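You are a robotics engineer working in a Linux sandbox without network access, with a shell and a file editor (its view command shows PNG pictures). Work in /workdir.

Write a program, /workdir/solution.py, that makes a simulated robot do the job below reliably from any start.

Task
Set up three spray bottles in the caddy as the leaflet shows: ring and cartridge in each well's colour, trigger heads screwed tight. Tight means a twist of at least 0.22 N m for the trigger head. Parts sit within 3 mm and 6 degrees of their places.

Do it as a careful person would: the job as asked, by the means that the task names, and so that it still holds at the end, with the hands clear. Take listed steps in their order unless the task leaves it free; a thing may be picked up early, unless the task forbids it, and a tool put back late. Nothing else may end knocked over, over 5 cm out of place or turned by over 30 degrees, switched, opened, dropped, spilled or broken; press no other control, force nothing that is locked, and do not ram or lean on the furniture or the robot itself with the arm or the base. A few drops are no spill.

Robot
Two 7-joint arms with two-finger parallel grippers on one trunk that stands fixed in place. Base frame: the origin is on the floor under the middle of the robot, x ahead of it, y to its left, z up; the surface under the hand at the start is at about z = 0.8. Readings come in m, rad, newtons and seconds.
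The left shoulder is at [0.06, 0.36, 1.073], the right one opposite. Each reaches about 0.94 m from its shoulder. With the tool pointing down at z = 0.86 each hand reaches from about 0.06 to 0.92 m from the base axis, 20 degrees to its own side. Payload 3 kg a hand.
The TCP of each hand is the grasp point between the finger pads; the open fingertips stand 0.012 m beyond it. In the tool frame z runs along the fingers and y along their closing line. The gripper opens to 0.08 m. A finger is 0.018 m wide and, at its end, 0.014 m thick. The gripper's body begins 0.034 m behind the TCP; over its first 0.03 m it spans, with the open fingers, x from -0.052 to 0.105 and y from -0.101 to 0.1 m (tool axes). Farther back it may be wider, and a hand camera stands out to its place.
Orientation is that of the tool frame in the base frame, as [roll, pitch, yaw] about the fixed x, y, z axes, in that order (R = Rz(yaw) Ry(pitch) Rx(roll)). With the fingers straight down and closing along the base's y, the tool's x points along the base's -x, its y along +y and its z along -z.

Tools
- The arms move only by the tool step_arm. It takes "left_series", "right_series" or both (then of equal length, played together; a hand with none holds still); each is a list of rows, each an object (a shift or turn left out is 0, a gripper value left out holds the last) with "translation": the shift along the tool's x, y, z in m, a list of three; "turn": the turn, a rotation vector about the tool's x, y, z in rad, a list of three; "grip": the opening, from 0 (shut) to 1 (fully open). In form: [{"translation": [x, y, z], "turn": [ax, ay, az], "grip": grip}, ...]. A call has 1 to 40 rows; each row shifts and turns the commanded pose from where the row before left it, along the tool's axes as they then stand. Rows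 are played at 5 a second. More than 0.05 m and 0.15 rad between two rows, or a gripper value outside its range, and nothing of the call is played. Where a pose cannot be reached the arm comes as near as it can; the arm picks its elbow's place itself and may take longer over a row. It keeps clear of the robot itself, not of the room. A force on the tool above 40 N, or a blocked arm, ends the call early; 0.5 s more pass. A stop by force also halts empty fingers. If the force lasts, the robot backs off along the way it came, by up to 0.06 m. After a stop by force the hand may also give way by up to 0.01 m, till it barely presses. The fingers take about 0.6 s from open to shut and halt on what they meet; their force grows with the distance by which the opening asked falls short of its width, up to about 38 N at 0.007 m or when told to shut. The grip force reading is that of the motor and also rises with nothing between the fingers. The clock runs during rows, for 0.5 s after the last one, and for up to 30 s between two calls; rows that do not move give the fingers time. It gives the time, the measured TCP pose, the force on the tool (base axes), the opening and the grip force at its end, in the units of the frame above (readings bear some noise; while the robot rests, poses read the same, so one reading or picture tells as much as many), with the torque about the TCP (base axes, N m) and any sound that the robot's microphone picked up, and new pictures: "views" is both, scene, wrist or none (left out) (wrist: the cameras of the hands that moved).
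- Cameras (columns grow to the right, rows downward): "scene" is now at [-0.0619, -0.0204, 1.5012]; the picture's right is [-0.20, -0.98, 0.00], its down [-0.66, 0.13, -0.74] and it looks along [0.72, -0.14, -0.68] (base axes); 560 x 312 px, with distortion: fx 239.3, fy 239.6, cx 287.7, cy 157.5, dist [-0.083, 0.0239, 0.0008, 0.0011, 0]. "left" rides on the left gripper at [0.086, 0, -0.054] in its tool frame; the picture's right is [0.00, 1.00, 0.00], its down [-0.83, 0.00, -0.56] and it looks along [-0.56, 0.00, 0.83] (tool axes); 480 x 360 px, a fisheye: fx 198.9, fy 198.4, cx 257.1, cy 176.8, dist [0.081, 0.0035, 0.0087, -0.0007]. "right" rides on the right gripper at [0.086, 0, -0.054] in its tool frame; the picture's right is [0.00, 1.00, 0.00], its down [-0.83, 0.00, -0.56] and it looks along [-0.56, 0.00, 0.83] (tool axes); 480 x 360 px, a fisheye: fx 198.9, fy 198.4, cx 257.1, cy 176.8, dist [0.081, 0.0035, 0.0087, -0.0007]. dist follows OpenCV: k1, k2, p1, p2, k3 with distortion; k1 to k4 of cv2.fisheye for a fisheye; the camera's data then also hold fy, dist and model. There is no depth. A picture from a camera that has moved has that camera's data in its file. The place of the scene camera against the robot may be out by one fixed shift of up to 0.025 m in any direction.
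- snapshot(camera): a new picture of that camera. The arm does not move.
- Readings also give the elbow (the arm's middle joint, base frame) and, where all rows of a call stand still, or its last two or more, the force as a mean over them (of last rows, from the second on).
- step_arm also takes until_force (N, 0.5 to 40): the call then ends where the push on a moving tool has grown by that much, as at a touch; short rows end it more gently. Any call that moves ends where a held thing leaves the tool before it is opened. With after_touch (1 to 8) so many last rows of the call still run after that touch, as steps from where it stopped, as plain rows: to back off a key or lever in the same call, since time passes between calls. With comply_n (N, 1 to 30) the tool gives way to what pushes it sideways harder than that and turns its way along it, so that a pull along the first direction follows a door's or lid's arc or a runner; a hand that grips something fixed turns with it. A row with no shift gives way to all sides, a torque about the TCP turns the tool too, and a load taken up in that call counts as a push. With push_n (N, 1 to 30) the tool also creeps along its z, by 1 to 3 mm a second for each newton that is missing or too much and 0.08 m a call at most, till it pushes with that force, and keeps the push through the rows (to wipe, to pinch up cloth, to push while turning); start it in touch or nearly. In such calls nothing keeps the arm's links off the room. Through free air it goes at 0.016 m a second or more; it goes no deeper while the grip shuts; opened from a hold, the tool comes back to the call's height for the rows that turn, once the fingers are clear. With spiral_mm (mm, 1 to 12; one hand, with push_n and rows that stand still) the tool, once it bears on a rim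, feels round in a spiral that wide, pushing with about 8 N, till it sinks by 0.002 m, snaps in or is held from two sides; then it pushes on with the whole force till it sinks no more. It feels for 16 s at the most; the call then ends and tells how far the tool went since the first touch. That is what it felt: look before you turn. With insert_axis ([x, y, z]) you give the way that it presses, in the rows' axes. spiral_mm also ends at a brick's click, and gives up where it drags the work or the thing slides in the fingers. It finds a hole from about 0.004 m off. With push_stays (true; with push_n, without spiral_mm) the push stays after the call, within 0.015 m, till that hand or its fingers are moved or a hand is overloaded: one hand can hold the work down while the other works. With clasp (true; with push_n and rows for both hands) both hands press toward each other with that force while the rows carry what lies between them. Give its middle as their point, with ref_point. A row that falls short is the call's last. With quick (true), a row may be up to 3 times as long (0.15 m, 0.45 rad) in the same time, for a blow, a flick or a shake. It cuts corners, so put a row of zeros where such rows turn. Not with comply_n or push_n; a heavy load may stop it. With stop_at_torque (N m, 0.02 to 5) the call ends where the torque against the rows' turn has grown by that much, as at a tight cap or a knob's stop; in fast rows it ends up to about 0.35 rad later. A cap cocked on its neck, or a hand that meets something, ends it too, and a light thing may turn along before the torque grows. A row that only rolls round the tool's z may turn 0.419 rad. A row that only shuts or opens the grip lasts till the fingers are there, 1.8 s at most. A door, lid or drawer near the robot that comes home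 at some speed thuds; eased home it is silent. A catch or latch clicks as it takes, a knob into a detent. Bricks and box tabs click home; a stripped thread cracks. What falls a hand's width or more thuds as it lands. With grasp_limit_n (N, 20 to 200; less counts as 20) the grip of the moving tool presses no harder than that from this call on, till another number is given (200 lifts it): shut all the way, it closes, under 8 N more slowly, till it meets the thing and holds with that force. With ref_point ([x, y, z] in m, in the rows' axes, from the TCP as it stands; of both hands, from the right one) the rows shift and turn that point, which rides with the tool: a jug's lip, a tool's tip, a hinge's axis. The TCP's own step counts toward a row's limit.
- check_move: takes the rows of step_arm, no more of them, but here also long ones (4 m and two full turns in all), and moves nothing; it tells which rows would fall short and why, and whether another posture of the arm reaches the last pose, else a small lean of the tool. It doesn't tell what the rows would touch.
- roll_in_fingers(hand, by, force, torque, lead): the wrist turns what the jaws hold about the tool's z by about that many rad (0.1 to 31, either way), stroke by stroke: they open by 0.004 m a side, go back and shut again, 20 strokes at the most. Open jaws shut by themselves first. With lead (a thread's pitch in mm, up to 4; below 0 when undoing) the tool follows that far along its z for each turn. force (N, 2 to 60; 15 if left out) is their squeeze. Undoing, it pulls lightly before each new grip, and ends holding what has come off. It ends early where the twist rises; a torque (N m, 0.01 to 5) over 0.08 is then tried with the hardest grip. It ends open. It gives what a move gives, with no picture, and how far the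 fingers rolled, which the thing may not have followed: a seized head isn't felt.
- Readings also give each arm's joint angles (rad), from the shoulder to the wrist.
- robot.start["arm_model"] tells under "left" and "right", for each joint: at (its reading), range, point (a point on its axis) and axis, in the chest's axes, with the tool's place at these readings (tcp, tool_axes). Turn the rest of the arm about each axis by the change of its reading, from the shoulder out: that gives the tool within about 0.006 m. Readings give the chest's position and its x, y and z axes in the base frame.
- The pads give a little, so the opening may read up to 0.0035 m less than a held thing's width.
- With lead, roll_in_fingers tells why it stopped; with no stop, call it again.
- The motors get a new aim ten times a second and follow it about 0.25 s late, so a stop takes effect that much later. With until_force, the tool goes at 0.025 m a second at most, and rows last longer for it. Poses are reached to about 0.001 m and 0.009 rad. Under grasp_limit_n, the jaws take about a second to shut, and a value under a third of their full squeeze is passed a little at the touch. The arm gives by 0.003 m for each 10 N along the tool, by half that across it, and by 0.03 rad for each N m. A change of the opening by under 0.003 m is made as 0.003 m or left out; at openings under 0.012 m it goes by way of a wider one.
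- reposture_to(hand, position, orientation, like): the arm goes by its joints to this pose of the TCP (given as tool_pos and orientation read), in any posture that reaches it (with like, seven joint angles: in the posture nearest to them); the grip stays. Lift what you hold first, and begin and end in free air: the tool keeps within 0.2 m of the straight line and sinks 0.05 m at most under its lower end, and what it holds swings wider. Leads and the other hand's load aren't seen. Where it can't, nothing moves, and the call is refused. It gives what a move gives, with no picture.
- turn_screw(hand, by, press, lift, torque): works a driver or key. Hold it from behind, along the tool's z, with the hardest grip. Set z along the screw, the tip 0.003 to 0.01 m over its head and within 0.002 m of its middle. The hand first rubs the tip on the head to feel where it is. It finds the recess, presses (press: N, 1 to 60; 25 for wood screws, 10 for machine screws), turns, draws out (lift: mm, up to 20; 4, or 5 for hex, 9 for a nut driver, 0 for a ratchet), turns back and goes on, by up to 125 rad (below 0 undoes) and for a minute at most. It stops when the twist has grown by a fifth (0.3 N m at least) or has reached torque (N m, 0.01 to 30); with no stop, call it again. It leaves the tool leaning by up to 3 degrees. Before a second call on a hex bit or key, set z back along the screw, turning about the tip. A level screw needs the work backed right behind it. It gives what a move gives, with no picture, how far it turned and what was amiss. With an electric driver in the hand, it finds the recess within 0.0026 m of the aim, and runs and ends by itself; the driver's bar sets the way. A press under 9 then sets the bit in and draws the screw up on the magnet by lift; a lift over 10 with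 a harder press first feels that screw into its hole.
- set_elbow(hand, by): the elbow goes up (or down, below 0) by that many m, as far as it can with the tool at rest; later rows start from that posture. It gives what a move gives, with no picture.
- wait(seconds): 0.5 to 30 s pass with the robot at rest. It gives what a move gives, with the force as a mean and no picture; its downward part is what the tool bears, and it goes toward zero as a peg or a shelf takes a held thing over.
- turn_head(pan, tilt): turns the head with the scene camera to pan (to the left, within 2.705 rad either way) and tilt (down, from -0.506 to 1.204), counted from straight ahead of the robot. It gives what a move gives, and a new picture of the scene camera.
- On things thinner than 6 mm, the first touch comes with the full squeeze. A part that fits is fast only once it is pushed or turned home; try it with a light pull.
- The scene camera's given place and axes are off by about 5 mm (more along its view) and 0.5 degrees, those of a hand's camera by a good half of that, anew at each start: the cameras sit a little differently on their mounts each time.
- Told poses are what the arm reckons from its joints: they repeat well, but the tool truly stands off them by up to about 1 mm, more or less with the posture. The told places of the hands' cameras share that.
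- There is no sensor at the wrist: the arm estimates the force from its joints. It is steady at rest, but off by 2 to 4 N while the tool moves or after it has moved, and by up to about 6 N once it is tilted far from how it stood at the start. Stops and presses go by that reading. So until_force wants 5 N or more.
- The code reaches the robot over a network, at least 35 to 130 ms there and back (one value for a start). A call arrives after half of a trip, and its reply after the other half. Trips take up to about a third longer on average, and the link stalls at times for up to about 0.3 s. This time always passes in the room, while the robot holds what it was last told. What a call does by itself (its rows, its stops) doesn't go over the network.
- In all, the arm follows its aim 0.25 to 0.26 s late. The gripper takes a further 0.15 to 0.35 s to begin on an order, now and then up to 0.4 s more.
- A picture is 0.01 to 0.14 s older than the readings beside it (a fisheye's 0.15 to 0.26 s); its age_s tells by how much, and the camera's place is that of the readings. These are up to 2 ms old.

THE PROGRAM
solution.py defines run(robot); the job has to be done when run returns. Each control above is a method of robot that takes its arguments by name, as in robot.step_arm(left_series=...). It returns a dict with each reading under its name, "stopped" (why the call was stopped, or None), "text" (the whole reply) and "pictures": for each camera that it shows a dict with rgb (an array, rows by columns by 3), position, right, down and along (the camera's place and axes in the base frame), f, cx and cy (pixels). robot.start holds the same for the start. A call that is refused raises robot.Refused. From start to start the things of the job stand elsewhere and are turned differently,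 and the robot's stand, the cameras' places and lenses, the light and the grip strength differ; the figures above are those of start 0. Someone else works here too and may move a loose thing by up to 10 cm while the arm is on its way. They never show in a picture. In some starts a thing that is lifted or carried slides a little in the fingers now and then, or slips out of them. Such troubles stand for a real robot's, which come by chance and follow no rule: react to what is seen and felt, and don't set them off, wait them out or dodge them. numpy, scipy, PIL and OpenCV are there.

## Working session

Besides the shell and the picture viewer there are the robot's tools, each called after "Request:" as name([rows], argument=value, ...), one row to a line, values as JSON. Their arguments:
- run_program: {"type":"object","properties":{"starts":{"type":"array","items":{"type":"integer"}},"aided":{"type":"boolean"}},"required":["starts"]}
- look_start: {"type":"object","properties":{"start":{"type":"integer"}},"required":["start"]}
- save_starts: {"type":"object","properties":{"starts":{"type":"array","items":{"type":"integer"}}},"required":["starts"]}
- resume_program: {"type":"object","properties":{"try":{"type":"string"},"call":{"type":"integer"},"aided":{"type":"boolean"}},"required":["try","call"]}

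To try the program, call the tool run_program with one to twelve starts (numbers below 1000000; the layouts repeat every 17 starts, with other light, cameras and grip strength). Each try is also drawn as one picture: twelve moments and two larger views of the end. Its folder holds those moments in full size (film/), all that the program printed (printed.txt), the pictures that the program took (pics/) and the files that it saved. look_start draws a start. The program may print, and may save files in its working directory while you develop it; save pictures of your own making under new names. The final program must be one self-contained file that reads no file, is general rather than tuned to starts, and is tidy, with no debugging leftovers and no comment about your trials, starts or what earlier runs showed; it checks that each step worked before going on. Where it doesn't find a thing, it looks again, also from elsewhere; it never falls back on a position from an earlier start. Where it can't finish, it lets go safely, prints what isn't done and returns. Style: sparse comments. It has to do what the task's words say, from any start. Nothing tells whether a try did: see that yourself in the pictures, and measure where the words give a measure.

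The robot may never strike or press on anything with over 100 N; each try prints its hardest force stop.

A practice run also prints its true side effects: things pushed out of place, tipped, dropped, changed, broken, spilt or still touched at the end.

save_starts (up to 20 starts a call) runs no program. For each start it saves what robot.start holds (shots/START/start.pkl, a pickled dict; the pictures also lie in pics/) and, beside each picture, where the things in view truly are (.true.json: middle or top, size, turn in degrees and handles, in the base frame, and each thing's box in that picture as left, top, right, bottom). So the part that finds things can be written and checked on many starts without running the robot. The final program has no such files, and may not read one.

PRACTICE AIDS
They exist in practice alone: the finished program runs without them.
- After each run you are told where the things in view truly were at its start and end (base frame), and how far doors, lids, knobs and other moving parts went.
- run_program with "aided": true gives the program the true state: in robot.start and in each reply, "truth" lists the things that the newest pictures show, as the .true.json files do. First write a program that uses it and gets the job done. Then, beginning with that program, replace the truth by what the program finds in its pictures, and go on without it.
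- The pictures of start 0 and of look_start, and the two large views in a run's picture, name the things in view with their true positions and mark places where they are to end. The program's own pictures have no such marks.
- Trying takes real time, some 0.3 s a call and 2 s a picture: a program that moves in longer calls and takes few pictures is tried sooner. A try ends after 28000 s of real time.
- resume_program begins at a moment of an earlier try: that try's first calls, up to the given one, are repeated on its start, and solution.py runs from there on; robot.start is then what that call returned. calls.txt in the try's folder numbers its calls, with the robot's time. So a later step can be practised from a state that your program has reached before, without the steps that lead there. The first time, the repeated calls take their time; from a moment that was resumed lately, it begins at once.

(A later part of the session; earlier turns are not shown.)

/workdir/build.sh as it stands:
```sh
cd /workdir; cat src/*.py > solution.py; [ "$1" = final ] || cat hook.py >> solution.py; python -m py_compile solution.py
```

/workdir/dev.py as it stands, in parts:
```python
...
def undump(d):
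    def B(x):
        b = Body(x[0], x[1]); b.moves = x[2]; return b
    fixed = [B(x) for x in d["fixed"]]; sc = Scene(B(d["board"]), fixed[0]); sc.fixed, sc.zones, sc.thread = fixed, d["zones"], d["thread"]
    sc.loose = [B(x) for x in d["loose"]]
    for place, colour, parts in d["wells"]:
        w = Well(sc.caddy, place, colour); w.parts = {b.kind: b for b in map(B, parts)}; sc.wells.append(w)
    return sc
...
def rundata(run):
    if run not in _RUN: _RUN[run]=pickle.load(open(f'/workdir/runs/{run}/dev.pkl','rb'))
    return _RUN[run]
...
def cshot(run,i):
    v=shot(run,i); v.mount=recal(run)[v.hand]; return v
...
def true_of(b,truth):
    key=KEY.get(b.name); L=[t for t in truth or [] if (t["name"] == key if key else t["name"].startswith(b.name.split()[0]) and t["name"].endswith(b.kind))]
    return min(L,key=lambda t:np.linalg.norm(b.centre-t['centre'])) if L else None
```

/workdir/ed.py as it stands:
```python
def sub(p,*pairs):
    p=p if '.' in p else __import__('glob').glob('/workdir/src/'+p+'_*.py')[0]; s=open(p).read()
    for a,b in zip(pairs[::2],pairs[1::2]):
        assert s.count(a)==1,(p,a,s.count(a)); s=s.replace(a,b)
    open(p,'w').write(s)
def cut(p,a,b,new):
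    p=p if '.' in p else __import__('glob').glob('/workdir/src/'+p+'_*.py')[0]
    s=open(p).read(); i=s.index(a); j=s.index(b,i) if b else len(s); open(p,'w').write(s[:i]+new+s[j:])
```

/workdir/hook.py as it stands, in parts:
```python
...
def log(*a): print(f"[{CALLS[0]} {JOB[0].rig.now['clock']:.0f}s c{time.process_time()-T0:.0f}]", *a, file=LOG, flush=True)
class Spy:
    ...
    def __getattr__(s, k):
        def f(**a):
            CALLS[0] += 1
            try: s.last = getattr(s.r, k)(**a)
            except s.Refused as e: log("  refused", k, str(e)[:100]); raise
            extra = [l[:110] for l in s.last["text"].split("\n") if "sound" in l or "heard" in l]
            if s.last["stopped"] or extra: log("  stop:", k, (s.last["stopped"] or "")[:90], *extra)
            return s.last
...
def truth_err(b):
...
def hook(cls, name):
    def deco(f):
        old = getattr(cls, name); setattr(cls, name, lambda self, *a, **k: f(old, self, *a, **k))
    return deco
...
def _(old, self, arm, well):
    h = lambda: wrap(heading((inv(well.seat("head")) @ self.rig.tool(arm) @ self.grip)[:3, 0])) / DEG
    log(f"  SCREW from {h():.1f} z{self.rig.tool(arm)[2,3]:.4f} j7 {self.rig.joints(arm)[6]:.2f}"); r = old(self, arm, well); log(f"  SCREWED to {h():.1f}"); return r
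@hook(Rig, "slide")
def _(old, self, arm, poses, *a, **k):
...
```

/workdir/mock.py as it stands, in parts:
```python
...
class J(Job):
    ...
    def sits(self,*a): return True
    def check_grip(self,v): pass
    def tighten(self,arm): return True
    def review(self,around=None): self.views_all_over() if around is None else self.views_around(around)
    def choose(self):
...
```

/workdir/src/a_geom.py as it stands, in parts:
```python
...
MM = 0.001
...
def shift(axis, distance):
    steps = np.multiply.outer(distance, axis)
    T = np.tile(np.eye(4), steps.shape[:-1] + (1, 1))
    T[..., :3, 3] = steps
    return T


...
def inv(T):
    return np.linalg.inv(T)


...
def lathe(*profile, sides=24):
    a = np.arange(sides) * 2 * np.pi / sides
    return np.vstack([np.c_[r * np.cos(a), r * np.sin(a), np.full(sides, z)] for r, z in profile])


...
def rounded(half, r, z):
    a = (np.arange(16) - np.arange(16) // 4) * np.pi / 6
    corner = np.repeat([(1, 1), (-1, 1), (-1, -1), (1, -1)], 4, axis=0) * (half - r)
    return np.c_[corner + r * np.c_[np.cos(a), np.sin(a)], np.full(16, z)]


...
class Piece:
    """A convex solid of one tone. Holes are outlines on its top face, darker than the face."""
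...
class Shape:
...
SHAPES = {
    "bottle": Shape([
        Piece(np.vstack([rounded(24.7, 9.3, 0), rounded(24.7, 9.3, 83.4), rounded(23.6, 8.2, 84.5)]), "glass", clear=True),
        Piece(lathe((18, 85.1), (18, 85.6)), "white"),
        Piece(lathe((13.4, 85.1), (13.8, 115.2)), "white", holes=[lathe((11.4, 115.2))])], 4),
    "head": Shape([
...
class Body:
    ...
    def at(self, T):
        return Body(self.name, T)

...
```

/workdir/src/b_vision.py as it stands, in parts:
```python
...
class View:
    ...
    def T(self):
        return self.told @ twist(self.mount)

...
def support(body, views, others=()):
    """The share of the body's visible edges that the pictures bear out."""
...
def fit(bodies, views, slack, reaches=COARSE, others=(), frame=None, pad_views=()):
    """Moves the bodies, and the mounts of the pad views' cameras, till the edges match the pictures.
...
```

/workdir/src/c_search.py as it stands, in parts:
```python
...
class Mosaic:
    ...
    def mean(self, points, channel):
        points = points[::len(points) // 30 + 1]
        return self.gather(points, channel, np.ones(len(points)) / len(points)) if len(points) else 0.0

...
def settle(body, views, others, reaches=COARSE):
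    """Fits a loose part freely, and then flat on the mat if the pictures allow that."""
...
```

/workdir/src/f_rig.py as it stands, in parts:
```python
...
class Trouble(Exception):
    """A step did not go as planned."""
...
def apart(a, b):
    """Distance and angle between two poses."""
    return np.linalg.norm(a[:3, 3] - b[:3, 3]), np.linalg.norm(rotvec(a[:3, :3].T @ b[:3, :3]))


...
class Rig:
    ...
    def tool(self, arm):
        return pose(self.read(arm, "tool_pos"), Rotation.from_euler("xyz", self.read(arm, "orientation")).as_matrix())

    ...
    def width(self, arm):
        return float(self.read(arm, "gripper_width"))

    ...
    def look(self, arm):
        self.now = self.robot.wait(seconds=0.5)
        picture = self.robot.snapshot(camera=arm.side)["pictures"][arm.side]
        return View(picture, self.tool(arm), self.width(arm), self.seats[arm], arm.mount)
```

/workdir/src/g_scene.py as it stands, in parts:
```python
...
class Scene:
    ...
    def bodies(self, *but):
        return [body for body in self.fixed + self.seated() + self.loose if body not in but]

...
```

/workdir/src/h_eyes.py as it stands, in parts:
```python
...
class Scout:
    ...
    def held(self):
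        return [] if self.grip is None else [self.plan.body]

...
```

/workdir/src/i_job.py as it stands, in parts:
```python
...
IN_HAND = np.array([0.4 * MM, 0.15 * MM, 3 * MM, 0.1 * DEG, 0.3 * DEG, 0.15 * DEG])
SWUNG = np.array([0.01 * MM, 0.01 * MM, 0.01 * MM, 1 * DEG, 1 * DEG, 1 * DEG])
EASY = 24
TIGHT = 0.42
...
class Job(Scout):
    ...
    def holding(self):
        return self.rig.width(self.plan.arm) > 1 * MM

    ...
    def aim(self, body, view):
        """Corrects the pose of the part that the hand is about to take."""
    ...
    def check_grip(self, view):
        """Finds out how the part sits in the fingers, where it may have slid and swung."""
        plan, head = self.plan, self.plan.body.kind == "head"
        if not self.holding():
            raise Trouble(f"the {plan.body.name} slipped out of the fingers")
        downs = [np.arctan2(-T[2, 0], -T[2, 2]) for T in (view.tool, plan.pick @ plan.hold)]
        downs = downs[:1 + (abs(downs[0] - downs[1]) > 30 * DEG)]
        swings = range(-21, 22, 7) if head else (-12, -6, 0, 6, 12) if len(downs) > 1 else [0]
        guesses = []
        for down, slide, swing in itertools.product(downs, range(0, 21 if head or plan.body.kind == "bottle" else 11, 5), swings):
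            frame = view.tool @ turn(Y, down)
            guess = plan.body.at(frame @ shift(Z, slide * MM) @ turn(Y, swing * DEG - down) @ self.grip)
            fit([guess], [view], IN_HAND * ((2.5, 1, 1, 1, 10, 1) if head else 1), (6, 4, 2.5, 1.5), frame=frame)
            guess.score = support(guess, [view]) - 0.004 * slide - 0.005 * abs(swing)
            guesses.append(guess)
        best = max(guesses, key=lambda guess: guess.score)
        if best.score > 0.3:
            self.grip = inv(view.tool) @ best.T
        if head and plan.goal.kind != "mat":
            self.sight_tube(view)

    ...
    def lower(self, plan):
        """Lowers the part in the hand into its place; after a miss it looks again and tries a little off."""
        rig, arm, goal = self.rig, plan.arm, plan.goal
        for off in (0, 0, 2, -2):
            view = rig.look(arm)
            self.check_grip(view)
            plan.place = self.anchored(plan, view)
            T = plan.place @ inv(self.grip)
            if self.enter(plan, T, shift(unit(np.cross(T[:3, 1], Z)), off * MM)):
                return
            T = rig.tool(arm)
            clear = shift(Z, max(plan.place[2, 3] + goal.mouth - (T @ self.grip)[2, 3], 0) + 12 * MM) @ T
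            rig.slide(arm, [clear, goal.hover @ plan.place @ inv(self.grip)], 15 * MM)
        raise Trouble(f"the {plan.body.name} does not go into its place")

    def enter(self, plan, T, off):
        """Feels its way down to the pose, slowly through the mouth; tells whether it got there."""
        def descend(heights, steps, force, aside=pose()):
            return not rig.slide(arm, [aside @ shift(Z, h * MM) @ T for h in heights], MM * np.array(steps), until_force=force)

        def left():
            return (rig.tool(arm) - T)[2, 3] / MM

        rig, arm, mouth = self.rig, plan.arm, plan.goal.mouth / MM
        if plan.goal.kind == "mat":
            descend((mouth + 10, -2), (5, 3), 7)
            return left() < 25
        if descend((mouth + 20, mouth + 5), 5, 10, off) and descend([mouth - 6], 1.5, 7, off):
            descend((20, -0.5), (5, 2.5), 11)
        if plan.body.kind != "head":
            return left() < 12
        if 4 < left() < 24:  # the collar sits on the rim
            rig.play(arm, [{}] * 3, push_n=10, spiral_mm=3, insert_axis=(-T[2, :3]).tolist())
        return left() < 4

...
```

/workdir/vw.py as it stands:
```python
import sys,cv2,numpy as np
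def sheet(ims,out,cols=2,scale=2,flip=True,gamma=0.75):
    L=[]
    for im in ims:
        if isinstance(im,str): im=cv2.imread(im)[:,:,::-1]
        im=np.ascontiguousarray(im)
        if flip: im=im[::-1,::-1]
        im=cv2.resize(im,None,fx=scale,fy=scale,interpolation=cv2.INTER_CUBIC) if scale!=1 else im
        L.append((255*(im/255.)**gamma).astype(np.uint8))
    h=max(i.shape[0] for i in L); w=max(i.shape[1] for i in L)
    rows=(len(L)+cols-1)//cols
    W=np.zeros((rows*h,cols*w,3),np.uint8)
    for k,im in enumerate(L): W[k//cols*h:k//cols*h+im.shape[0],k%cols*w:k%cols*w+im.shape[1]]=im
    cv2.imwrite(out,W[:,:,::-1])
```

View /workdir/v/a.png

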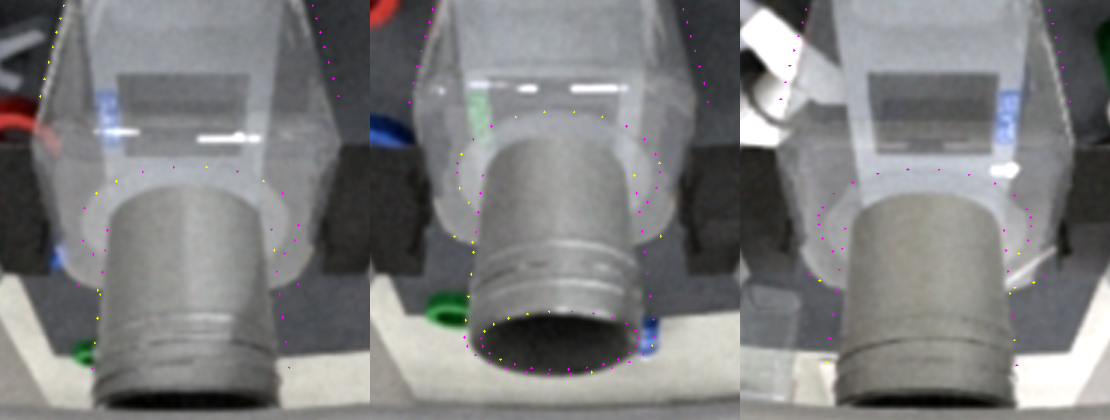

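```bash
cd /workdir; cat > t21.py <<'E'
from dev import *
np.set_printoptions(precision=1)
class O: pass
D=[cshot(r,i) for r,i in [('022_start8',k) for k in (12,15,36)]+[(r,k) for r in ('022_start16','022_start5') for k in (12,15,18)]+[('022_start10',k) for k in (12,15,19)]]
S=[]
for run in ('022_start16','022_start5'):
    V=[cshot(run,i) for i in range(1,11)]; sc=undump(rundata(run)[0][0]); S+=[(b,V,[sc.board]+sc.bodies(b)) for b in sc.loose if b.kind=='bottle']
def mk(tone,zb,r0,r1,disc):
    return Shape([Piece(np.vstack([rounded(24.7, 9.3, 0), rounded(24.7, 9.3, 83.4), rounded(23.6, 8.2, 84.5)]), "glass", clear=True)]+[Piece(lathe((18, 85.1), (18, 85.5)), "white")]*disc+
        [Piece(lathe((r0, zb), (r1, 115.2)), tone, holes=[lathe((11.4, 115.2))])], 4)
for a in [('white',85.1,13.4,13.8,1),('grey',85.6,13.4,13.8,1),('grey',86.5,13.3,13.5,1),('grey',85.6,13.3,13.5,0),('grey',86.5,13.3,13.5,0),('grey',87.3,13.3,13.5,0)]:
    SHAPES['bottle']=mk(*a); E=[]
    for v in D:
        b=Body('bottle',v.held.T); t=true_of(b,v.truth); G=[]
        for s in range(0,21,5):
            g=b.at(v.tool@shift(Z,s*MM)@inv(v.tool)@b.T); fit([g],[v],IN_HAND*(2,1,1,1,1,1),(6,4,2.5,1.5),frame=v.tool); g.score=support(g,[v])-.004*s; G.append(g)
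        G.sort(key=lambda g:-g.score); g=G[0]; other=max([h.score for h in G if apart(h.T,g.T)[0]>3*MM]); E.append(np.r_[(g.centre-t['centre'])@v.tool[:3,:3]*1000,g.score*10,other*10])
    sc=[]
    for b,V,o in S:
        c=Body('bottle',b.T.copy()); settle(c,V,o); sc.append(c.score)
    E=np.array(E); print(a,'z',E[:,2],'x',E[:,0].mean().round(1),E[:,0].std().round(1),'s',E[:,3].mean().round(1),E[:,3].min().round(1),'2nd',E[:,4].mean().round(1),'loose %.2f'%np.mean(sc))
E
python t21.py
```

```text
('white', 85.1, 13.4, 13.8, 1) z [5.1 4.7 0.4 7.5 6.  8.2 4.4 2.2 0.3 3.7 3.3 0.7] x -1.7 0.9 s 3.8 3.4 2nd 3.2 loose 0.72
('grey', 85.6, 13.4, 13.8, 1) z [ 0.7  5.8  0.5  6.6  5.9  7.9 -0.   6.6  0.5  1.6  3.   5.8] x -1.9 1.0 s 4.1 3.6 2nd 3.5 loose 0.70
('grey', 86.5, 13.3, 13.5, 1) z [7.1 5.7 6.9 1.6 5.8 8.1 0.7 2.  1.1 5.6 1.1 0.8] x -1.7 0.9 s 4.2 3.5 2nd 3.6 loose 0.69
('grey', 85.6, 13.3, 13.5, 0) z [ 7.   5.7  6.9  0.8  5.8  8.  -0.1  1.8  0.5  1.4  0.4 -0.2] x -1.6 1.0 s 4.8 4.0 2nd 4.0 loose 0.68
('grey', 86.5, 13.3, 13.5, 0) z [7.  5.7 6.9 1.6 5.8 8.  0.7 1.6 1.3 5.6 0.9 0.7] x -1.7 0.9 s 4.7 4.0 2nd 3.9 loose 0.68
('grey', 87.3, 13.3, 13.5, 0) z [5.2 5.7 6.9 2.7 5.9 8.  1.6 2.6 2.2 9.2 3.3 0.7] x -1.9 0.9 s 4.7 3.8 2nd 3.8 loose 0.67
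```

```bash
cd /workdir; python - <<'E'
from ed import *
sub('i','''        for off in (0, 0, 2, -2):
            view = rig.look(arm)
            self.check_grip(view)
''','''        for missed, off in enumerate((0, 0, 2, -2)):
            view = rig.look(arm)
            if not self.holding():
                raise Trouble(f"the {plan.body.name} slipped out of the fingers")
            if plan.body.kind == "head" or missed and plan.body.shape.opaque:
                self.check_grip(view)
''','''        if not self.holding():
            raise Trouble(f"the {plan.body.name} slipped out of the fingers")
        downs''','''        downs''','range(0, 21 if head or plan.body.kind == "bottle" else 11, 5)','range(0, 21 if head else 11, 5)',
'''        rig, arm, mouth = self.rig, plan.arm, plan.goal.mouth / MM
''','''        rig, arm, mouth, slip = self.rig, plan.arm, plan.goal.mouth / MM, SLIP[plan.body.kind]
''','descend((mouth + 10, -2), (5, 3), 7)\n            return left() < 25','descend((mouth + slip, -2), (5, 3), 7)\n            return left() < slip + 15',
'if descend((mouth + 20, mouth + 5), 5, 10, off) and descend([mouth - 6], 1.5, 7, off):','if descend((mouth + 25, mouth + slip), 5, 10, off) and descend([mouth - 6], 1 + slip / 10, 7, off):',
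'return left() < 12','return left() < slip + 3','EASY = 24','SLIP = {"bottle": 22, "ring": 12, "cartridge": 12, "head": 5}  # mm by which a part may hang lower than reckoned\nEASY = 24')
sub('hook.py','@hook(Rig, "slide")','''@hook(Job, "enter")
def _(old, self, plan, T, off):
    b = plan.body.at(self.rig.tool(plan.arm) @ self.grip); e = truth_err(b); r = old(self, plan, T, off)
    log(f"  enter {r} left {(self.rig.tool(plan.arm) - T)[2, 3] * 1000:.1f} w{self.rig.width(plan.arm)*1000:.1f}", e); return r
@hook(Rig, "slide")''','if s.last["stopped"] or extra: log("  stop:", k, (s.last["stopped"] or "")[:90], *extra)','if "spiral_mm" in a: log("  spiral", s.last["text"][:300].replace("\\n", " "))\n            if s.last["stopped"] or extra: log("  stop:", k, (s.last["stopped"] or "")[:90].replace("the force on the tool changed by as much as was asked", "F"), *extra)')
sub('mock.py',"    def check_grip(self,v): pass\n","    def check_grip(self,v): pass\n    def aim(self,*a): pass\n")
E
sh build.sh; timeout 500 sh -c "OMP_NUM_THREADS=1 python mock.py 10 16 & OMP_NUM_THREADS=1 python mock.py 5 8; wait"
```

```text
== 10 calls 274 short 0.0 50s (37)  hH(100,-215)>postr c10; hH(106,237)>mat(-54,388)l c9; hH(-28,316)>postr c5; hH(-142,111)>mat(30,-306)rR4 c11; hH(-45,-319)>postr c5; OK
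== 5 calls 280 short 0.2 79s (64)  rR(103,-59)>mat(29,-230)rR7 c10; hH(-107,106)>postr c9; hH(-136,-154)>mat(64,-307)rR4 c9; hH(-11,-294)>postr c5; hH(76,28)>mat(26,-150)rR4 c12; hH(26,-227)>postr c4; OK
== 16 calls 284 short 0.0 107s (91)  hH(0,-240)>mat(83,-367)rR4 c9; hH(7,-354)>postr c4; hH(-27,256)>mat(-73,388)l c9; hH(-47,316)>postr c4; hH(62,-84)>mat(66,-163)rR4 c11; hH(39,-235)>postr c4; OK
== 8 calls 301 short 0.0 109s (92)  hH(74,155)>mat(26,368)lR4 c9; hH(52,296)>postr c5; hH(-142,157)>mat(26,-150)rR4 c10; hH(26,-227)>postr c4; hH(-106,75)>mat(-111,-273)rR4 c10; hH(-35,-260)>postr c4; OK
```

Request:
run_program(starts=[10,16,5,8,6,13], aided=true)

```text
start 10: the program ran to its end; ended at 978 s after 444 calls; force stops 0; side effects: none; picture: runs/023_start10/film.png
truly, at the start (base frame, m): square bottle middle [0.521, 0.127, 0.87], turned -12.0 degrees; red code ring middle [0.639, -0.444, 0.818], turned -171.0 degrees; red refill cartridge middle [0.519, -0.535, 0.836], turned 51.0 degrees; square bottle middle [0.63, 0.197, 0.87], turned 165.0 degrees; blue code ring middle [0.814, -0.491, 0.818], turned -126.0 degrees; blue refill cartridge middle [0.738, -0.294, 0.836], turned -16.0 degrees; square bottle middle [0.767, -0.104, 0.87], turned -45.0 degrees; green code ring middle [0.684, -0.56, 0.818], turned 104.0 degrees; green refill cartridge middle [0.741, -0.602, 0.812], turned -5.0 degrees; trigger head middle [0.528, -0.066, 0.836], turned 59.0 degrees; trigger head middle [0.777, 0.058, 0.833], turned 0.0 degrees; trigger head middle [0.771, -0.396, 0.836], turned 170.0 degrees; bottle caddy middle [0.635, -0.18, 0.833], turned -90.0 degrees; bottle caddy leaflet middle [0.658, 0.472, 0.933], turned -96.0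 degrees; bottle caddy board middle [0.67, -0.18, 0.863], turned -90.0 degrees
truly, at the end (base frame, m): square bottle middle [0.634, -0.28, 0.874], turned -5.0 degrees; red code ring middle [0.635, -0.08, 0.908], turned -126.0 degrees; red refill cartridge middle [0.635, -0.08, 0.911], turned 32.0 degrees; square bottle middle [0.635, -0.08, 0.874], turned -5.0 degrees; blue code ring middle [0.634, -0.179, 0.908], turned -54.0 degrees; square bottle middle [0.635, -0.18, 0.874], turned -5.0 degrees; green code ring middle [0.633, -0.279, 0.908], turned 177.0 degrees; trigger head middle [0.621, -0.179, 0.904], turned -92.0 degrees; trigger head middle [0.622, -0.078, 0.904], turned -96.0 degrees; trigger head middle [0.621, -0.279, 0.904], turned -93.0 degrees
truly, parts that move: blue trigger turns from 0 (shut) to 30 (open) degrees: -0 at the start, -0 to -0 on the way, -0 at the end; top drawer slides from 0 (shut) to 475 (open) mm: 0 at the start, 0 to 0 on the way, 0 at the end; right double base unit door turns from 0 (shut) to 108 (open) degrees: 0 at the start, 0 to 0 on the way, 0 at the end; kitchen cleaner trigger turns from 0 (shut) to 20 (open) degrees: -0 at the start, -0 to -0 on the way, -0 at the end; left double base unit door turns from 0 (shut) to 108 (open) degrees: 0 at the start, 0 to 0 on the way, 0 at the end; blue nozzle turns from 0 (shut) to 90 (open) degrees: 0 at the start, 0 to 0 on the way, 0 at the end
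Trying again: the green cartridge is no longer where it was.
Trying again: the green cartridge is not where it was put.
All three bottles are set up.

start 16: the program ran to its end; ended at 703 s after 328 calls; force stops 1, the hardest at 40 N; side effects: none; picture: runs/023_start16/film.png
truly, at the start (base frame, m): square bottle middle [0.495, 0.008, 0.87], turned 96.0 degrees; red code ring middle [0.451, -0.38, 0.815], turned -73.0 degrees; red refill cartridge middle [0.66, -0.091, 0.836], turned -175.0 degrees; square bottle middle [0.714, 0.146, 0.87], turned 108.0 degrees; blue code ring middle [0.753, -0.506, 0.818], turned 120.0 degrees; blue refill cartridge middle [0.465, -0.273, 0.836], turned 122.0 degrees; square bottle middle [0.491, 0.176, 0.87], turned 7.0 degrees; green code ring middle [0.734, -0.413, 0.818], turned 163.0 degrees; green refill cartridge middle [0.482, -0.216, 0.836], turned -149.0 degrees; trigger head middle [0.683, -0.216, 0.836], turned -110.0 degrees; trigger head middle [0.591, 0.125, 0.836], turned -28.0 degrees; trigger head middle [0.62, -0.371, 0.836], turned 166.0 degrees; bottle caddy middle [0.585, -0.13, 0.833], turned -90.0 degrees; bottle caddy board middle [0.62, -0.13, 0.863], turned -90.0 degrees; bottle caddy leaflet middle [0.604, 0.539, 0.933], turned -93.0 degrees; measuring jug middle [0.925, 0.25, 0.872], turned 110.0 degrees
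truly, at the end (base frame, m): square bottle middle [0.585, -0.23, 0.874], turned 90.0 degrees; red code ring middle [0.585, -0.03, 0.908], turned 55.0 degrees; red refill cartridge middle [0.584, -0.03, 0.911], turned 109.0 degrees; square bottle middle [0.584, -0.03, 0.874], turned 91.0 degrees; blue code ring middle [0.586, -0.13, 0.908], turned -178.0 degrees; blue refill cartridge middle [0.586, -0.13, 0.911], turned 15.0 degrees; square bottle middle [0.586, -0.13, 0.874], turned -1.0 degrees; green code ring middle [0.585, -0.23, 0.908], turned -110.0 degrees; green refill cartridge middle [0.585, -0.229, 0.911], turned 152.0 degrees; trigger head middle [0.683, -0.216, 0.836], turned -110.0 degrees; trigger head middle [0.591, 0.125, 0.836], turned -28.0 degrees; trigger head middle [0.722, -0.253, 0.894], turned -74.0 degrees; bottle caddy middle [0.585, -0.13, 0.833], turned -90.0 degrees; bottle caddy board middle [0.62, -0.13, 0.863], turned -90.0 degrees; sponge middle [0.89, -0.21, 0.816]; nail brush middle [0.9, -0.34, 0.817], turned -20.0 degrees
truly, parts that move: blue trigger turns from 0 (shut) to 30 (open) degrees: -0 at the start, -0 to -0 on the way, -0 at the end; left double base unit door turns from 0 (shut) to 108 (open) degrees: 0 at the start, 0 to 0 on the way, 0 at the end; top drawer slides from 0 (shut) to 475 (open) mm: 0 at the start, 0 to 0 on the way, 0 at the end; kitchen cleaner trigger turns from 0 (shut) to 20 (open) degrees: -0 at the start, -0 to -0 on the way, -0 at the end; right double base unit door turns from 0 (shut) to 108 (open) degrees: 0 at the start, 0 to 0 on the way, 0 at the end
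Trying again: the green ring is not where it was put.
Trying again: the right arm was stopped (stopped (right hand): the held thing left the tool; the commanded pose is now the measured one).
Trying again: the fingers lost the head while screwing it on.
run(); log("END")
         ~~~~~~~^^
  File "solution.py", line 1559, in run
    self.recover()
    ~~~~~~~~~~~~^^
  File "solution.py", line 1583, in recover
    self.review(point)
    ~~~~~~~~~~~^^^^^^^
  File "solution.py", line 1469, in review
    scene.loose += self.heads_in_posts(views)[:scene.missing().count("head")]
                   ~~~~~~~~~~~~~~~~~~~^^^^^^^
  File "solution.py", line 1490, in heads_in_posts
    found += [head] * (head.score > head.shape.enough)
             ~~~~~~~^~~~~~~~~~~~~~~~~~~~~~~~~~~~~~~~~~
TypeError: can't multiply sequence by non-int of type 'numpy.bool'

start 5: the program ran to its end; ended at 703 s after 332 calls; force stops 0; side effects: none; picture: runs/023_start5/film.png
truly, at the start (base frame, m): square bottle middle [0.681, 0.097, 0.87], turned 34.0 degrees; red code ring middle [0.773, -0.289, 0.818], turned -5.0 degrees; red refill cartridge middle [0.682, -0.619, 0.836], turned -98.0 degrees; square bottle middle [0.765, 0.043, 0.87], turned -95.0 degrees; blue code ring middle [0.504, -0.496, 0.816], turned -62.0 degrees; blue refill cartridge middle [0.66, -0.566, 0.836], turned 176.0 degrees; square bottle middle [0.541, 0.096, 0.87], turned 149.0 degrees; green code ring middle [0.52, -0.62, 0.815], turned 118.0 degrees; green refill cartridge middle [0.55, -0.243, 0.836], turned -68.0 degrees; trigger head middle [0.746, -0.202, 0.836], turned -141.0 degrees; trigger head middle [0.562, -0.125, 0.836], turned -136.0 degrees; trigger head middle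 [0.535, -0.384, 0.836], turned 66.0 degrees; bottle caddy middle [0.635, -0.23, 0.833], turned -90.0 degrees; bottle caddy leaflet middle [0.675, 0.423, 0.933], turned -94.0 degrees; bottle caddy board middle [0.67, -0.23, 0.863], turned -90.0 degrees; measuring jug middle [0.975, 0.15, 0.872], turned 110.0 degrees
truly, at the end (base frame, m): square bottle middle [0.634, -0.23, 0.874], turned 0.0 degrees; red code ring middle [0.634, -0.131, 0.908], turned -54.0 degrees; red refill cartridge middle [0.634, -0.131, 0.911], turned -118.0 degrees; square bottle middle [0.634, -0.131, 0.874], turned -90.0 degrees; blue code ring middle [0.634, -0.23, 0.908], turned -73.0 degrees; blue refill cartridge middle [0.635, -0.23, 0.911], turned -166.0 degrees; square bottle middle [0.634, -0.33, 0.874], turned 175.0 degrees; green code ring middle [0.634, -0.33, 0.908], turned -60.0 degrees; green refill cartridge middle [0.633, -0.331, 0.911], turned -73.0 degrees; trigger head middle [0.746, -0.202, 0.836], turned -141.0 degrees; trigger head middle [0.621, -0.33, 0.904], turned -92.0 degrees; trigger head middle [0.686, -0.423, 0.836], turned -130.0 degrees; bottle caddy middle [0.634, -0.23, 0.833], turned -90.0 degrees; nail brush middle [0.95, -0.44, 0.817], turned -20.0 degrees; bottle caddy board middle [0.67, -0.23, 0.863], turned -90.0 degrees; scrubbing brush middle [0.957, -0.62, 0.842], turned -10.0 degrees
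truly, parts that move: blue trigger turns from 0 (shut) to 30 (open) degrees: -0 at the start, -0 to -0 on the way, -0 at the end; top drawer slides from 0 (shut) to 475 (open) mm: 0 at the start, 0 to 0 on the way, 0 at the end; right double base unit door turns from 0 (shut) to 108 (open) degrees: 0 at the start, 0 to 0 on the way, 0 at the end; kitchen cleaner trigger turns from 0 (shut) to 20 (open) degrees: -0 at the start, -0 to -0 on the way, -0 at the end; left double base unit door turns from 0 (shut) to 108 (open) degrees: 0 at the start, 0 to 0 on the way, 0 at the end
Trying again: the fingers missed the red ring.
Trying again: there is no clear way for the right arm.
Trying again: the right arm was stopped (stopped (right hand): the held thing left the tool; the commanded pose is now the measured one).
run(); log("END")
         ~~~~~~~^^
  File "solution.py", line 1559, in run
    self.recover()
    ~~~~~~~~~~~~^^
  File "solution.py", line 1583, in recover
    self.review(point)
    ~~~~~~~~~~~^^^^^^^
  File "solution.py", line 1469, in review
    scene.loose += self.heads_in_posts(views)[:scene.missing().count("head")]
                   ~~~~~~~~~~~~~~~~~~~^^^^^^^
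  File "solution.py", line 1490, in heads_in_posts
    found += [head] * (head.score > head.shape.enough)
             ~~~~~~~^~~~~~~~~~~~~~~~~~~~~~~~~~~~~~~~~~
TypeError: can't multiply sequence by non-int of type 'numpy.bool'

start 8: the program ran to its end; ended at 955 s after 421 calls; force stops 0; side effects: none; picture: runs/023_start8/film.png
truly, at the start (base frame, m): square bottle middle [0.515, 0.236, 0.87], turned -36.0 degrees; red code ring middle [0.5, -0.18, 0.818], turned 108.0 degrees; red refill cartridge middle [0.774, -0.356, 0.836], turned 166.0 degrees; square bottle middle [0.721, 0.1, 0.87], turned -1.0 degrees; blue code ring middle [0.489, -0.291, 0.818], turned 21.0 degrees; blue refill cartridge middle [0.66, -0.548, 0.812], turned -178.0 degrees; square bottle middle [0.713, 0.202, 0.87], turned -86.0 degrees; green code ring middle [0.507, -0.489, 0.818], turned 53.0 degrees; green refill cartridge middle [0.618, -0.467, 0.836], turned 62.0 degrees; trigger head middle [0.478, 0.027, 0.836], turned 41.0 degrees; trigger head middle [0.694, 0.025, 0.836], turned -101.0 degrees; trigger head middle [0.513, -0.056, 0.836], turned -124.0 degrees; bottle caddy leaflet middle [0.59, 0.543, 0.933], turned -90.0 degrees; bottle caddy middle [0.585, -0.13, 0.833], turned -90.0 degrees; bottle caddy board middle [0.62, -0.13, 0.863], turned -90.0 degrees; spray head middle [0.971, 0.072, 0.945], turned -97.0 degrees
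truly, at the end (base frame, m): square bottle middle [0.584, -0.23, 0.874], turned -5.0 degrees; red code ring middle [0.586, -0.029, 0.908], turned -103.0 degrees; red refill cartridge middle [0.587, -0.029, 0.911], turned 121.0 degrees; square bottle middle [0.585, -0.129, 0.874], turned -5.0 degrees; blue code ring middle [0.586, -0.129, 0.908], turned 60.0 degrees; blue refill cartridge middle [0.586, -0.129, 0.911], turned 30.0 degrees; square bottle middle [0.586, -0.029, 0.874], turned -90.0 degrees; green code ring middle [0.584, -0.229, 0.908], turned 109.0 degrees; trigger head middle [0.572, -0.129, 0.904], turned -93.0 degrees; trigger head middle [0.571, -0.229, 0.904], turned -93.0 degrees; trigger head middle [0.723, -0.253, 0.894], turned -74.0 degrees; sponge middle [0.89, -0.21, 0.816]; nail brush middle [0.9, -0.34, 0.817], turned -20.0 degrees; bottle caddy board middle [0.62, -0.13, 0.863], turned -90.0 degrees; bottle caddy middle [0.585, -0.13, 0.833], turned -90.0 degrees; kitchen cleaner middle [1.03, -0.32, 0.935], turned -70.0 degrees
truly, parts that move: kitchen cleaner trigger turns from 0 (shut) to 20 (open) degrees: -0 at the start, -0 to -0 on the way, -0 at the end; blue trigger turns from 0 (shut) to 30 (open) degrees: -0 at the start, -0 to -0 on the way, -0 at the end; top drawer slides from 0 (shut) to 475 (open) mm: 0 at the start, 0 to 0 on the way, 0 at the end; right double base unit door turns from 0 (shut) to 108 (open) degrees: 0 at the start, 0 to 0 on the way, 0 at the end; left double base unit door turns from 0 (shut) to 108 (open) degrees: 0 at the start, 0 to 0 on the way, 0 at the end
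Trying again: the head is not where it was put.
run(); log("END")
         ~~~~~~~^^
  File "solution.py", line 1559, in run
    self.recover()
    ~~~~~~~~~~~~^^
  File "solution.py", line 1583, in recover
    self.review(point)
    ~~~~~~~~~~~^^^^^^^
  File "solution.py", line 1469, in review
    scene.loose += self.heads_in_posts(views)[:scene.missing().count("head")]
                   ~~~~~~~~~~~~~~~~~~~^^^^^^^
  File "solution.py", line 1490, in heads_in_posts
    found += [head] * (head.score > head.shape.enough)
             ~~~~~~~^~~~~~~~~~~~~~~~~~~~~~~~~~~~~~~~~~
TypeError: can't multiply sequence by non-int of type 'numpy.bool'

start 6: the program ran to its end; ended at 431 s after 253 calls; force stops 0; side effects: none; picture: runs/023_start6/film.png
truly, at the start (base frame, m): square bottle middle [0.677, -0.064, 0.87], turned 75.0 degrees; red code ring middle [0.587, -0.616, 0.818], turned -171.0 degrees; red refill cartridge middle [0.713, -0.457, 0.836], turned -1.0 degrees; square bottle middle [0.585, 0.098, 0.87], turned -22.0 degrees; blue code ring middle [0.644, -0.257, 0.818], turned -84.0 degrees; blue refill cartridge middle [0.715, -0.391, 0.836], turned -170.0 degrees; square bottle middle [0.677, 0.022, 0.87], turned -113.0 degrees; green code ring middle [0.481, -0.626, 0.816], turned -13.0 degrees; green refill cartridge middle [0.42, -0.598, 0.836], turned -11.0 degrees; trigger head middle [0.609, -0.153, 0.836], turned 66.0 degrees; trigger head middle [0.732, -0.314, 0.838], turned -52.0 degrees; trigger head middle [0.42, -0.294, 0.836], turned 29.0 degrees; bottle caddy middle [0.535, -0.23, 0.833], turned -90.0 degrees; bottle caddy board middle [0.57, -0.23, 0.863], turned -90.0 degrees; bottle caddy leaflet middle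 [0.594, 0.411, 0.933], turned -88.0 degrees; blue trigger middle [0.928, 0.023, 1.032], turned to -0.0 degrees (shut 0.0, open 30.0)
truly, at the end (base frame, m): square bottle middle [0.614, -0.254, 0.837], turned -5.0 degrees; red code ring middle [0.535, -0.133, 0.908], turned -101.0 degrees; red refill cartridge middle [0.713, -0.457, 0.836], turned -1.0 degrees; square bottle middle [0.535, -0.133, 0.874], turned 0.0 degrees; blue code ring middle [0.707, -0.365, 0.834], turned 53.0 degrees; blue refill cartridge middle [0.715, -0.391, 0.836], turned -170.0 degrees; square bottle middle [0.534, -0.332, 0.874], turned -179.0 degrees; green code ring middle [0.534, -0.332, 0.908], turned 151.0 degrees; green refill cartridge middle [0.42, -0.598, 0.836], turned -11.0 degrees; trigger head middle [0.602, -0.148, 0.836], turned 55.0 degrees; trigger head middle [0.734, -0.312, 0.836], turned -53.0 degrees; trigger head middle [0.42, -0.294, 0.836], turned 29.0 degrees
truly, parts that move: blue trigger turns from 0 (shut) to 30 (open) degrees: -0 at the start, -0 to -0 on the way, -0 at the end; blue nozzle turns from 0 (shut) to 90 (open) degrees: 0 at the start, 0 to 0 on the way, 0 at the end; right double base unit door turns from 0 (shut) to 108 (open) degrees: 0 at the start, 0 to 0 on the way, 0 at the end
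Trying again: the blue ring does not go into its place.
Trying again: the blue ring does not go into its place.
Trying again: the blue ring does not go into its place.
Trying again: the blue ring does not go into its place.
While finishing: the right arm was stopped (stopped (right hand): the held thing left the tool; the commanded pose is now the measured one).
Not done: ring of the blue well, cartridge of the red well, cartridge of the blue well, cartridge of the green well, head of the red well, head of the blue well, head of the green well.

start 13: the program ran to its end; ended at 756 s after 361 calls; force stops 0; side effects: none; picture: runs/023_start13/film.png
truly, at the start (base frame, m): square bottle middle [0.433, 0.137, 0.87], turned 89.0 degrees; red code ring middle [0.458, -0.303, 0.818], turned 156.0 degrees; red refill cartridge middle [0.557, -0.423, 0.836], turned 120.0 degrees; square bottle middle [0.413, -0.006, 0.87], turned 23.0 degrees; blue code ring middle [0.479, -0.559, 0.818], turned 20.0 degrees; blue refill cartridge middle [0.574, -0.561, 0.836], turned -65.0 degrees; square bottle middle [0.532, 0.054, 0.87], turned -26.0 degrees; green code ring middle [0.431, -0.458, 0.818], turned -44.0 degrees; green refill cartridge middle [0.703, -0.55, 0.836], turned -7.0 degrees; trigger head middle [0.668, -0.11, 0.836], turned 140.0 degrees; trigger head middle [0.654, 0.026, 0.836], turned 51.0 degrees; trigger head middle [0.648, -0.293, 0.836], turned -175.0 degrees; bottle caddy middle [0.535, -0.18, 0.833], turned -90.0 degrees; bottle caddy board middle [0.57, -0.18, 0.863], turned -90.0 degrees; bottle caddy leaflet middle [0.526, 0.471, 0.933], turned -83.0 degrees
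truly, at the end (base frame, m): square bottle middle [0.534, -0.081, 0.874], turned 90.0 degrees; red code ring middle [0.534, -0.081, 0.908], turned -54.0 degrees; red refill cartridge middle [0.534, -0.082, 0.911], turned 84.0 degrees; square bottle middle [0.535, -0.181, 0.874], turned 1.0 degrees; blue code ring middle [0.535, -0.181, 0.908], turned 95.0 degrees; blue refill cartridge middle [0.535, -0.181, 0.911], turned -85.0 degrees; square bottle middle [0.535, -0.28, 0.874], turned -5.0 degrees; green code ring middle [0.534, -0.28, 0.908], turned 8.0 degrees; green refill cartridge middle [0.534, -0.28, 0.911], turned -38.0 degrees; trigger head middle [0.521, -0.28, 0.904], turned -93.0 degrees; trigger head middle [0.747, -0.148, 0.824], turned 150.0 degrees; trigger head middle [0.651, -0.293, 0.836], turned 179.0 degrees; sponge middle [0.84, -0.26, 0.816]; nail brush middle [0.85, -0.39, 0.817], turned -20.0 degrees; bottle caddy board middle [0.57, -0.18, 0.863], turned -90.0 degrees; bottle caddy middle [0.535, -0.18, 0.833], turned -90.0 degrees
truly, parts that move: blue nozzle turns from 0 (shut) to 90 (open) degrees: 0 at the start, 0 to 0 on the way, 0 at the end; blue trigger turns from 0 (shut) to 30 (open) degrees: -0 at the start, -0 to -0 on the way, -0 at the end; kitchen cleaner trigger turns from 0 (shut) to 20 (open) degrees: -0 at the start, -0 to -0 on the way, -0 at the end; left double base unit door turns from 0 (shut) to 108 (open) degrees: 0 at the start, 0 to 0 on the way, 0 at the end; top drawer slides from 0 (shut) to 475 (open) mm: 0 at the start, 0 to 0 on the way, 0 at the end; right double base unit door turns from 0 (shut) to 108 (open) degrees: 0 at the start, 0 to 0 on the way, 0 at the end
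Trying again: the head is not where it was put.
Trying again: the head is not where it was put.
run(); log("END")
         ~~~~~~~^^
  File "solution.py", line 1559, in run
    self.recover()
    ~~~~~~~~~~~~^^
  File "solution.py", line 1583, in recover
    self.review(point)
    ~~~~~~~~~~~^^^^^^^
  File "solution.py", line 1469, in review
    scene.loose += self.heads_in_posts(views)[:scene.missing().count("head")]
                   ~~~~~~~~~~~~~~~~~~~^^^^^^^
  File "solution.py", line 1490, in heads_in_posts
    found += [head] * (head.score > head.shape.enough)
             ~~~~~~~^~~~~~~~~~~~~~~~~~~~~~~~~~~~~~~~~~
TypeError: can't multiply sequence by non-int of type 'numpy.bool'
```

```bash
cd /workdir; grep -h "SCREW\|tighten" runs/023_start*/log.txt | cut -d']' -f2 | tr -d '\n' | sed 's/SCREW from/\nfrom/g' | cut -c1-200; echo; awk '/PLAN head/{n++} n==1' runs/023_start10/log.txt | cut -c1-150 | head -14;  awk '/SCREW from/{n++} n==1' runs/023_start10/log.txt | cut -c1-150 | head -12
```

```text
   
from -103.9 z0.9785 j7 1.94   tighten True steps 2 tq 0.62   SCREWED to -14.1   
from -104.1 z0.9793 j7 -1.02   tighten True steps 1 tq 0.54   SCREWED to -11.9   
from -103.9 z0.9792 j7 -0.83   tighten True steps 2 tq 0.69   SCREWED to -16.5   
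from -104.0 z0.9801 j7 1.99   tighten True steps 2 tq 0.54   SCREWED to -15.1   
from -104.1 z0.9797 j7 -1.08   
from -104.0 z0.9793 j7 1.86   tighten True steps 2 tq 0.57   SCREWED to -12.1   
from -104.2 z0.9784 j7 -1.08   tighten True steps 2 tq 0.62   SCREWED to -13.5   
from -103.9 z0.9788 j7 -0.90   tighten False steps 3 tq 0.09   tighten True steps 2 tq 0.49   SCREWED to -12.4

[255 486s c95] PLAN head [ 101 -216   25] -> post [ 115 -120    4] right cost 10 rough False w36 o45 z103 tilt 16/85
[261 498s c95]   track head #48 s0.82 d[-0.8  0.2] -0.2 err[-1.3  0.1  1. ] tilt 101/101 yaw 170.0
[269 514s c98]   tube s0.80 [-0.  -0.1 -0. ] [ 0.  -0.   0.1]
[269 514s c98]   grip #49 w34.8 s0.66 [-0.6 -0.2  1.2] [0.  0.1 0.1] err[-0.4 -0.8 -0. ] tilt 0/0 yaw -106.0
[269 514s c98]   track post #49 s0.82 d[-0.6 -0.4] 0.0 
[272 527s c98]   enter True left -1.2 w34.8 err[-0.4 -0.8 -0. ] tilt 0/0 yaw -106.0
[276 533s c98]   track head #50 s0.60 d[0.1 1.1] -2.0 err[-0.2  1.  -0.8] tilt 0/0 yaw -106.0
[290 567s c100]   SCREW from -103.9 z0.9785 j7 1.94
[292 577s c100]   twist 177 z0.9754 tq 0.16 w19.2
[294 587s c100]   twist 181 z0.9702 tq 0.03 w21.2
[296 597s c100]   twist 181 z0.9679 tq 0.13 w21.2
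[298 605s c100]   twist 43 z0.9671 tq 0.17 w21.2
[299 605s c100]   stop: step_arm stopped in row 19 (right hand): the torque grew by the amount asked; the commanded pose is
[299 609s c100]   twist 46 z0.9669 tq 0.22 w21.6
[301 612s c100]   tighten True steps 2 tq 0.62
[301 612s c100]   SCREWED to -14.1
[303 617s c100]   slide off [-0.8  0.  -4.8] [-0.  0. -1.] [ 2.  -0.2 -1.1]
[305 618s c101]   track head #53 s0.55 d[1.6 0.2] -2.5 err[ 0.9 -0.6 -1.6] tilt 0/0 yaw -93.0
[305 618s c101]   track head #53 s0.54 d[-0.  0.] -0.1 err[ 0.9 -0.6 -1.6] tilt 0/0 yaw -93.0
```

```bash
cd /workdir; for s in 16 5 8 13; do echo == $s; grep -B7 "TROUBLE" runs/023_start$s/log.txt | grep -v "track caddy" | cut -c1-140 | tail -n 15; done
```

```text
== 16
[184 377s c103]   track green ring #34 s0.75 d[ 0.  -0.2] 0.0 err[-0.4 -0.2  1. ] tilt 0/0 yaw -109.0
[187 384s c103]   enter True left -0.7 w26.0 err[ 0.8  0.1 -0.4] tilt 0/1 yaw 168.0
[191 390s c103]   track green cartridge #35 s0.60 d[0.2 0.2] 0.0 err[ 0.5 -0.3 -0.1] tilt 0/0 yaw 167.0
[191 390s c107] PLAN blue cartridge [-155 -143   24] -> well [-35   0  89] right cost 2 rough False w28 o42 z48 tilt 0/0
[194 398s c108]   track blue cartridge #36 s0.75 d[-0.  -0.3] -0.0 err[ 0.3 -0.6  0.3] tilt 0/0 yaw 122.0
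[199 409s c108]   stop: reposture_to stopped (right hand): the held thing left the tool; the commanded pose is now the measured heard: thud
[199 410s c108] TROUBLE the right arm was stopped (stopped (right hand): the held thing left the tool; the commanded pose is now the measure
--
[309 655s c155]   tube s0.14 [0. 0. 0.] [0. 0. 0.]
[309 655s c155]   grip #54 w19.1 s0.13 [0. 0. 0.] [0. 0. 0.] err[-83.7  34.9 146.7] tilt 0/0 yaw -74.0
[309 655s c155]   track green cartridge #54 s0.84 d[-0.6 -0.1] 0.0 err[ 0.2 -0.3 -0.1] tilt 0/0 yaw 167.0
[312 668s c155]   enter True left 0.4 w19.1 err[-83.7  34.9 146.7] tilt 0/0 yaw -74.0
[312 668s c155]   SCREW from -104.1 z0.9797 j7 -1.08
[313 672s c155]   twist 174 z0.9461 tq -0.12 w18.7
[314 679s c155] TROUBLE the fingers lost the head while screwing it on
== 5
[288 603s c123]   slide off [-0.3  0.4 -5.2] [-0.  -0.1 -1.3] [ 0.   1.2 -1.7]
[290 604s c123]   track head #50 s0.64 d[ 2.  -0.8] -1.3 err[ 0.7 -1.  -1.8] tilt 0/0 yaw -92.0
[290 604s c123]   track head #50 s0.64 d[-0. -0.] 0.0 err[ 0.7 -1.  -1.8] tilt 0/0 yaw -92.0
[290 604s c140] PLAN head [-135 -153   25] -> mat [  65 -308   39] right cost 9 rough True w4 o13 z72 tilt 19/19
[295 629s c141]   track head #51 s0.71 d[0.4 0.1] 0.0 err[0.3 0.2 0.4] tilt 102/101 yaw 66.0
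[298 637s c142] TROUBLE there is no clear way for the right arm
--
[306 657s c147]   slide off [0.4 0.2 2.1] [ 0.   0.1 -0. ] [-1.1 -0.3  5.7]
[306 657s c147]   enter True left 0.1 w3.1 err[-0.6 -0.9  0.6] tilt 100/100 yaw 157.0
[308 662s c147]   slide off [-0.8  0.6 -2.1] [ 0.1 -0.  -0. ] [-0.6 -0.6 -0.6]
[310 663s c147]   track head #54 s0.75 d[0.6 0.1] -0.0 err[-0.  -0.5 -0. ] tilt 101/101 yaw 157.0
[310 663s c148] PLAN head [ -10 -294   24] -> post [ 115 -120    4] right cost 5 rough False w36 o45 z103 tilt 21/80
[315 672s c148]   track head #55 s0.82 d[-0.  0.] 0.1 err[-0.1 -0.5 -0. ] tilt 101/101 yaw 157.0
[319 681s c149]   stop: reposture_to stopped (right hand): the held thing left the tool; the commanded pose is now the measured heard: thud
[319 683s c149] TROUBLE the right arm was stopped (stopped (right hand): the held thing left the tool; the commanded pose is now the measure
== 8
[383 878s c189] PLAN head [ -94 -260   24] -> post [ 115 -120    4] right cost 4 rough False w36 o45 z103 tilt 21/80
[388 887s c190]   track head #59 s0.80 d[ 0.4 -0.4] 0.4 err[ 0.2  0.3 -0. ] tilt 101/101 yaw -4.0
[399 909s c195]   tube s0.82 [-0.1 -1.2 -0.7] [ 0.1 -0.4  0.6]
[399 909s c195]   grip #60 w34.8 s0.47 [ 0.  -1.2 -1.1] [ 0.1 -0.6  0.7] err[-0.2 -0.1  0.7] tilt 1/1 yaw -74.0
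[399 909s c195]   track post #60 s0.88 d[-0.2 -0.6] -0.0 
[402 925s c195]   enter True left 0.1 w34.8 err[-0.2 -0.1  0.7] tilt 1/1 yaw -74.0
[406 931s c196]   track head #61 s0.44 d[-0.4  2.5] -0.7 err[-1.5  2.2 -1.1] tilt 0/0 yaw -74.0
[406 931s c196] TROUBLE the head is not where it was put
== 13
[255 493s c112]   tube s0.60 [ 0.5 -2.   3.2] [0.2 1.8 1.1]
[255 493s c112]   grip #43 w35.0 s0.21 [ 0.2 -2.   2.4] [0.2 1.2 1.1] err[ 0.2 -0.2  0.3] tilt 2/2 yaw -74.0
[255 493s c112]   track post #43 s0.66 d[0.3 0.2] -0.0 
[258 507s c112]   enter True left 0.1 w35.0 err[ 0.2 -0.2  0.3] tilt 2/2 yaw -74.0
[262 513s c112]   track head #44 s0.46 d[-1.3  1.3] -0.4 err[-0.5  1.8 -1.4] tilt 0/0 yaw -74.0
[262 513s c112] TROUBLE the head is not where it was put
--
[338 704s c137]   track post #56 s0.78 d[ 0.  -0.6] -0.0 
[341 713s c137]   stop: step_arm stopped in row 22 (right hand): F; the
[341 718s c137]   slide off [ 0.1  0.4 15. ] [-0.1  0.1  0.2] [3.  0.  1.6]
[342 718s c138]   spiral clock: 724.0 left_tool_pos: [0.2999, 0.4499, 1.2501] left_orientation: [-3.14, -0.002, 3.14] left_wrist_force: [2.4
[342 718s c138]   stop: step_arm stopped in row 3 (right hand): it sank and bears again, or is held from two sides; the com
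[342 724s c138]   enter True left -9.4 w27.4 err[-1.6  5.5  0.2] tilt 4/0 yaw -75.0
[346 731s c138]   track head #57 s0.18 d[-3.6  5.5] 7.3 err[17.9 -4.8 56.8] tilt 0/101 yaw 179.0
[346 731s c138] TROUBLE the head is not where it was put
```

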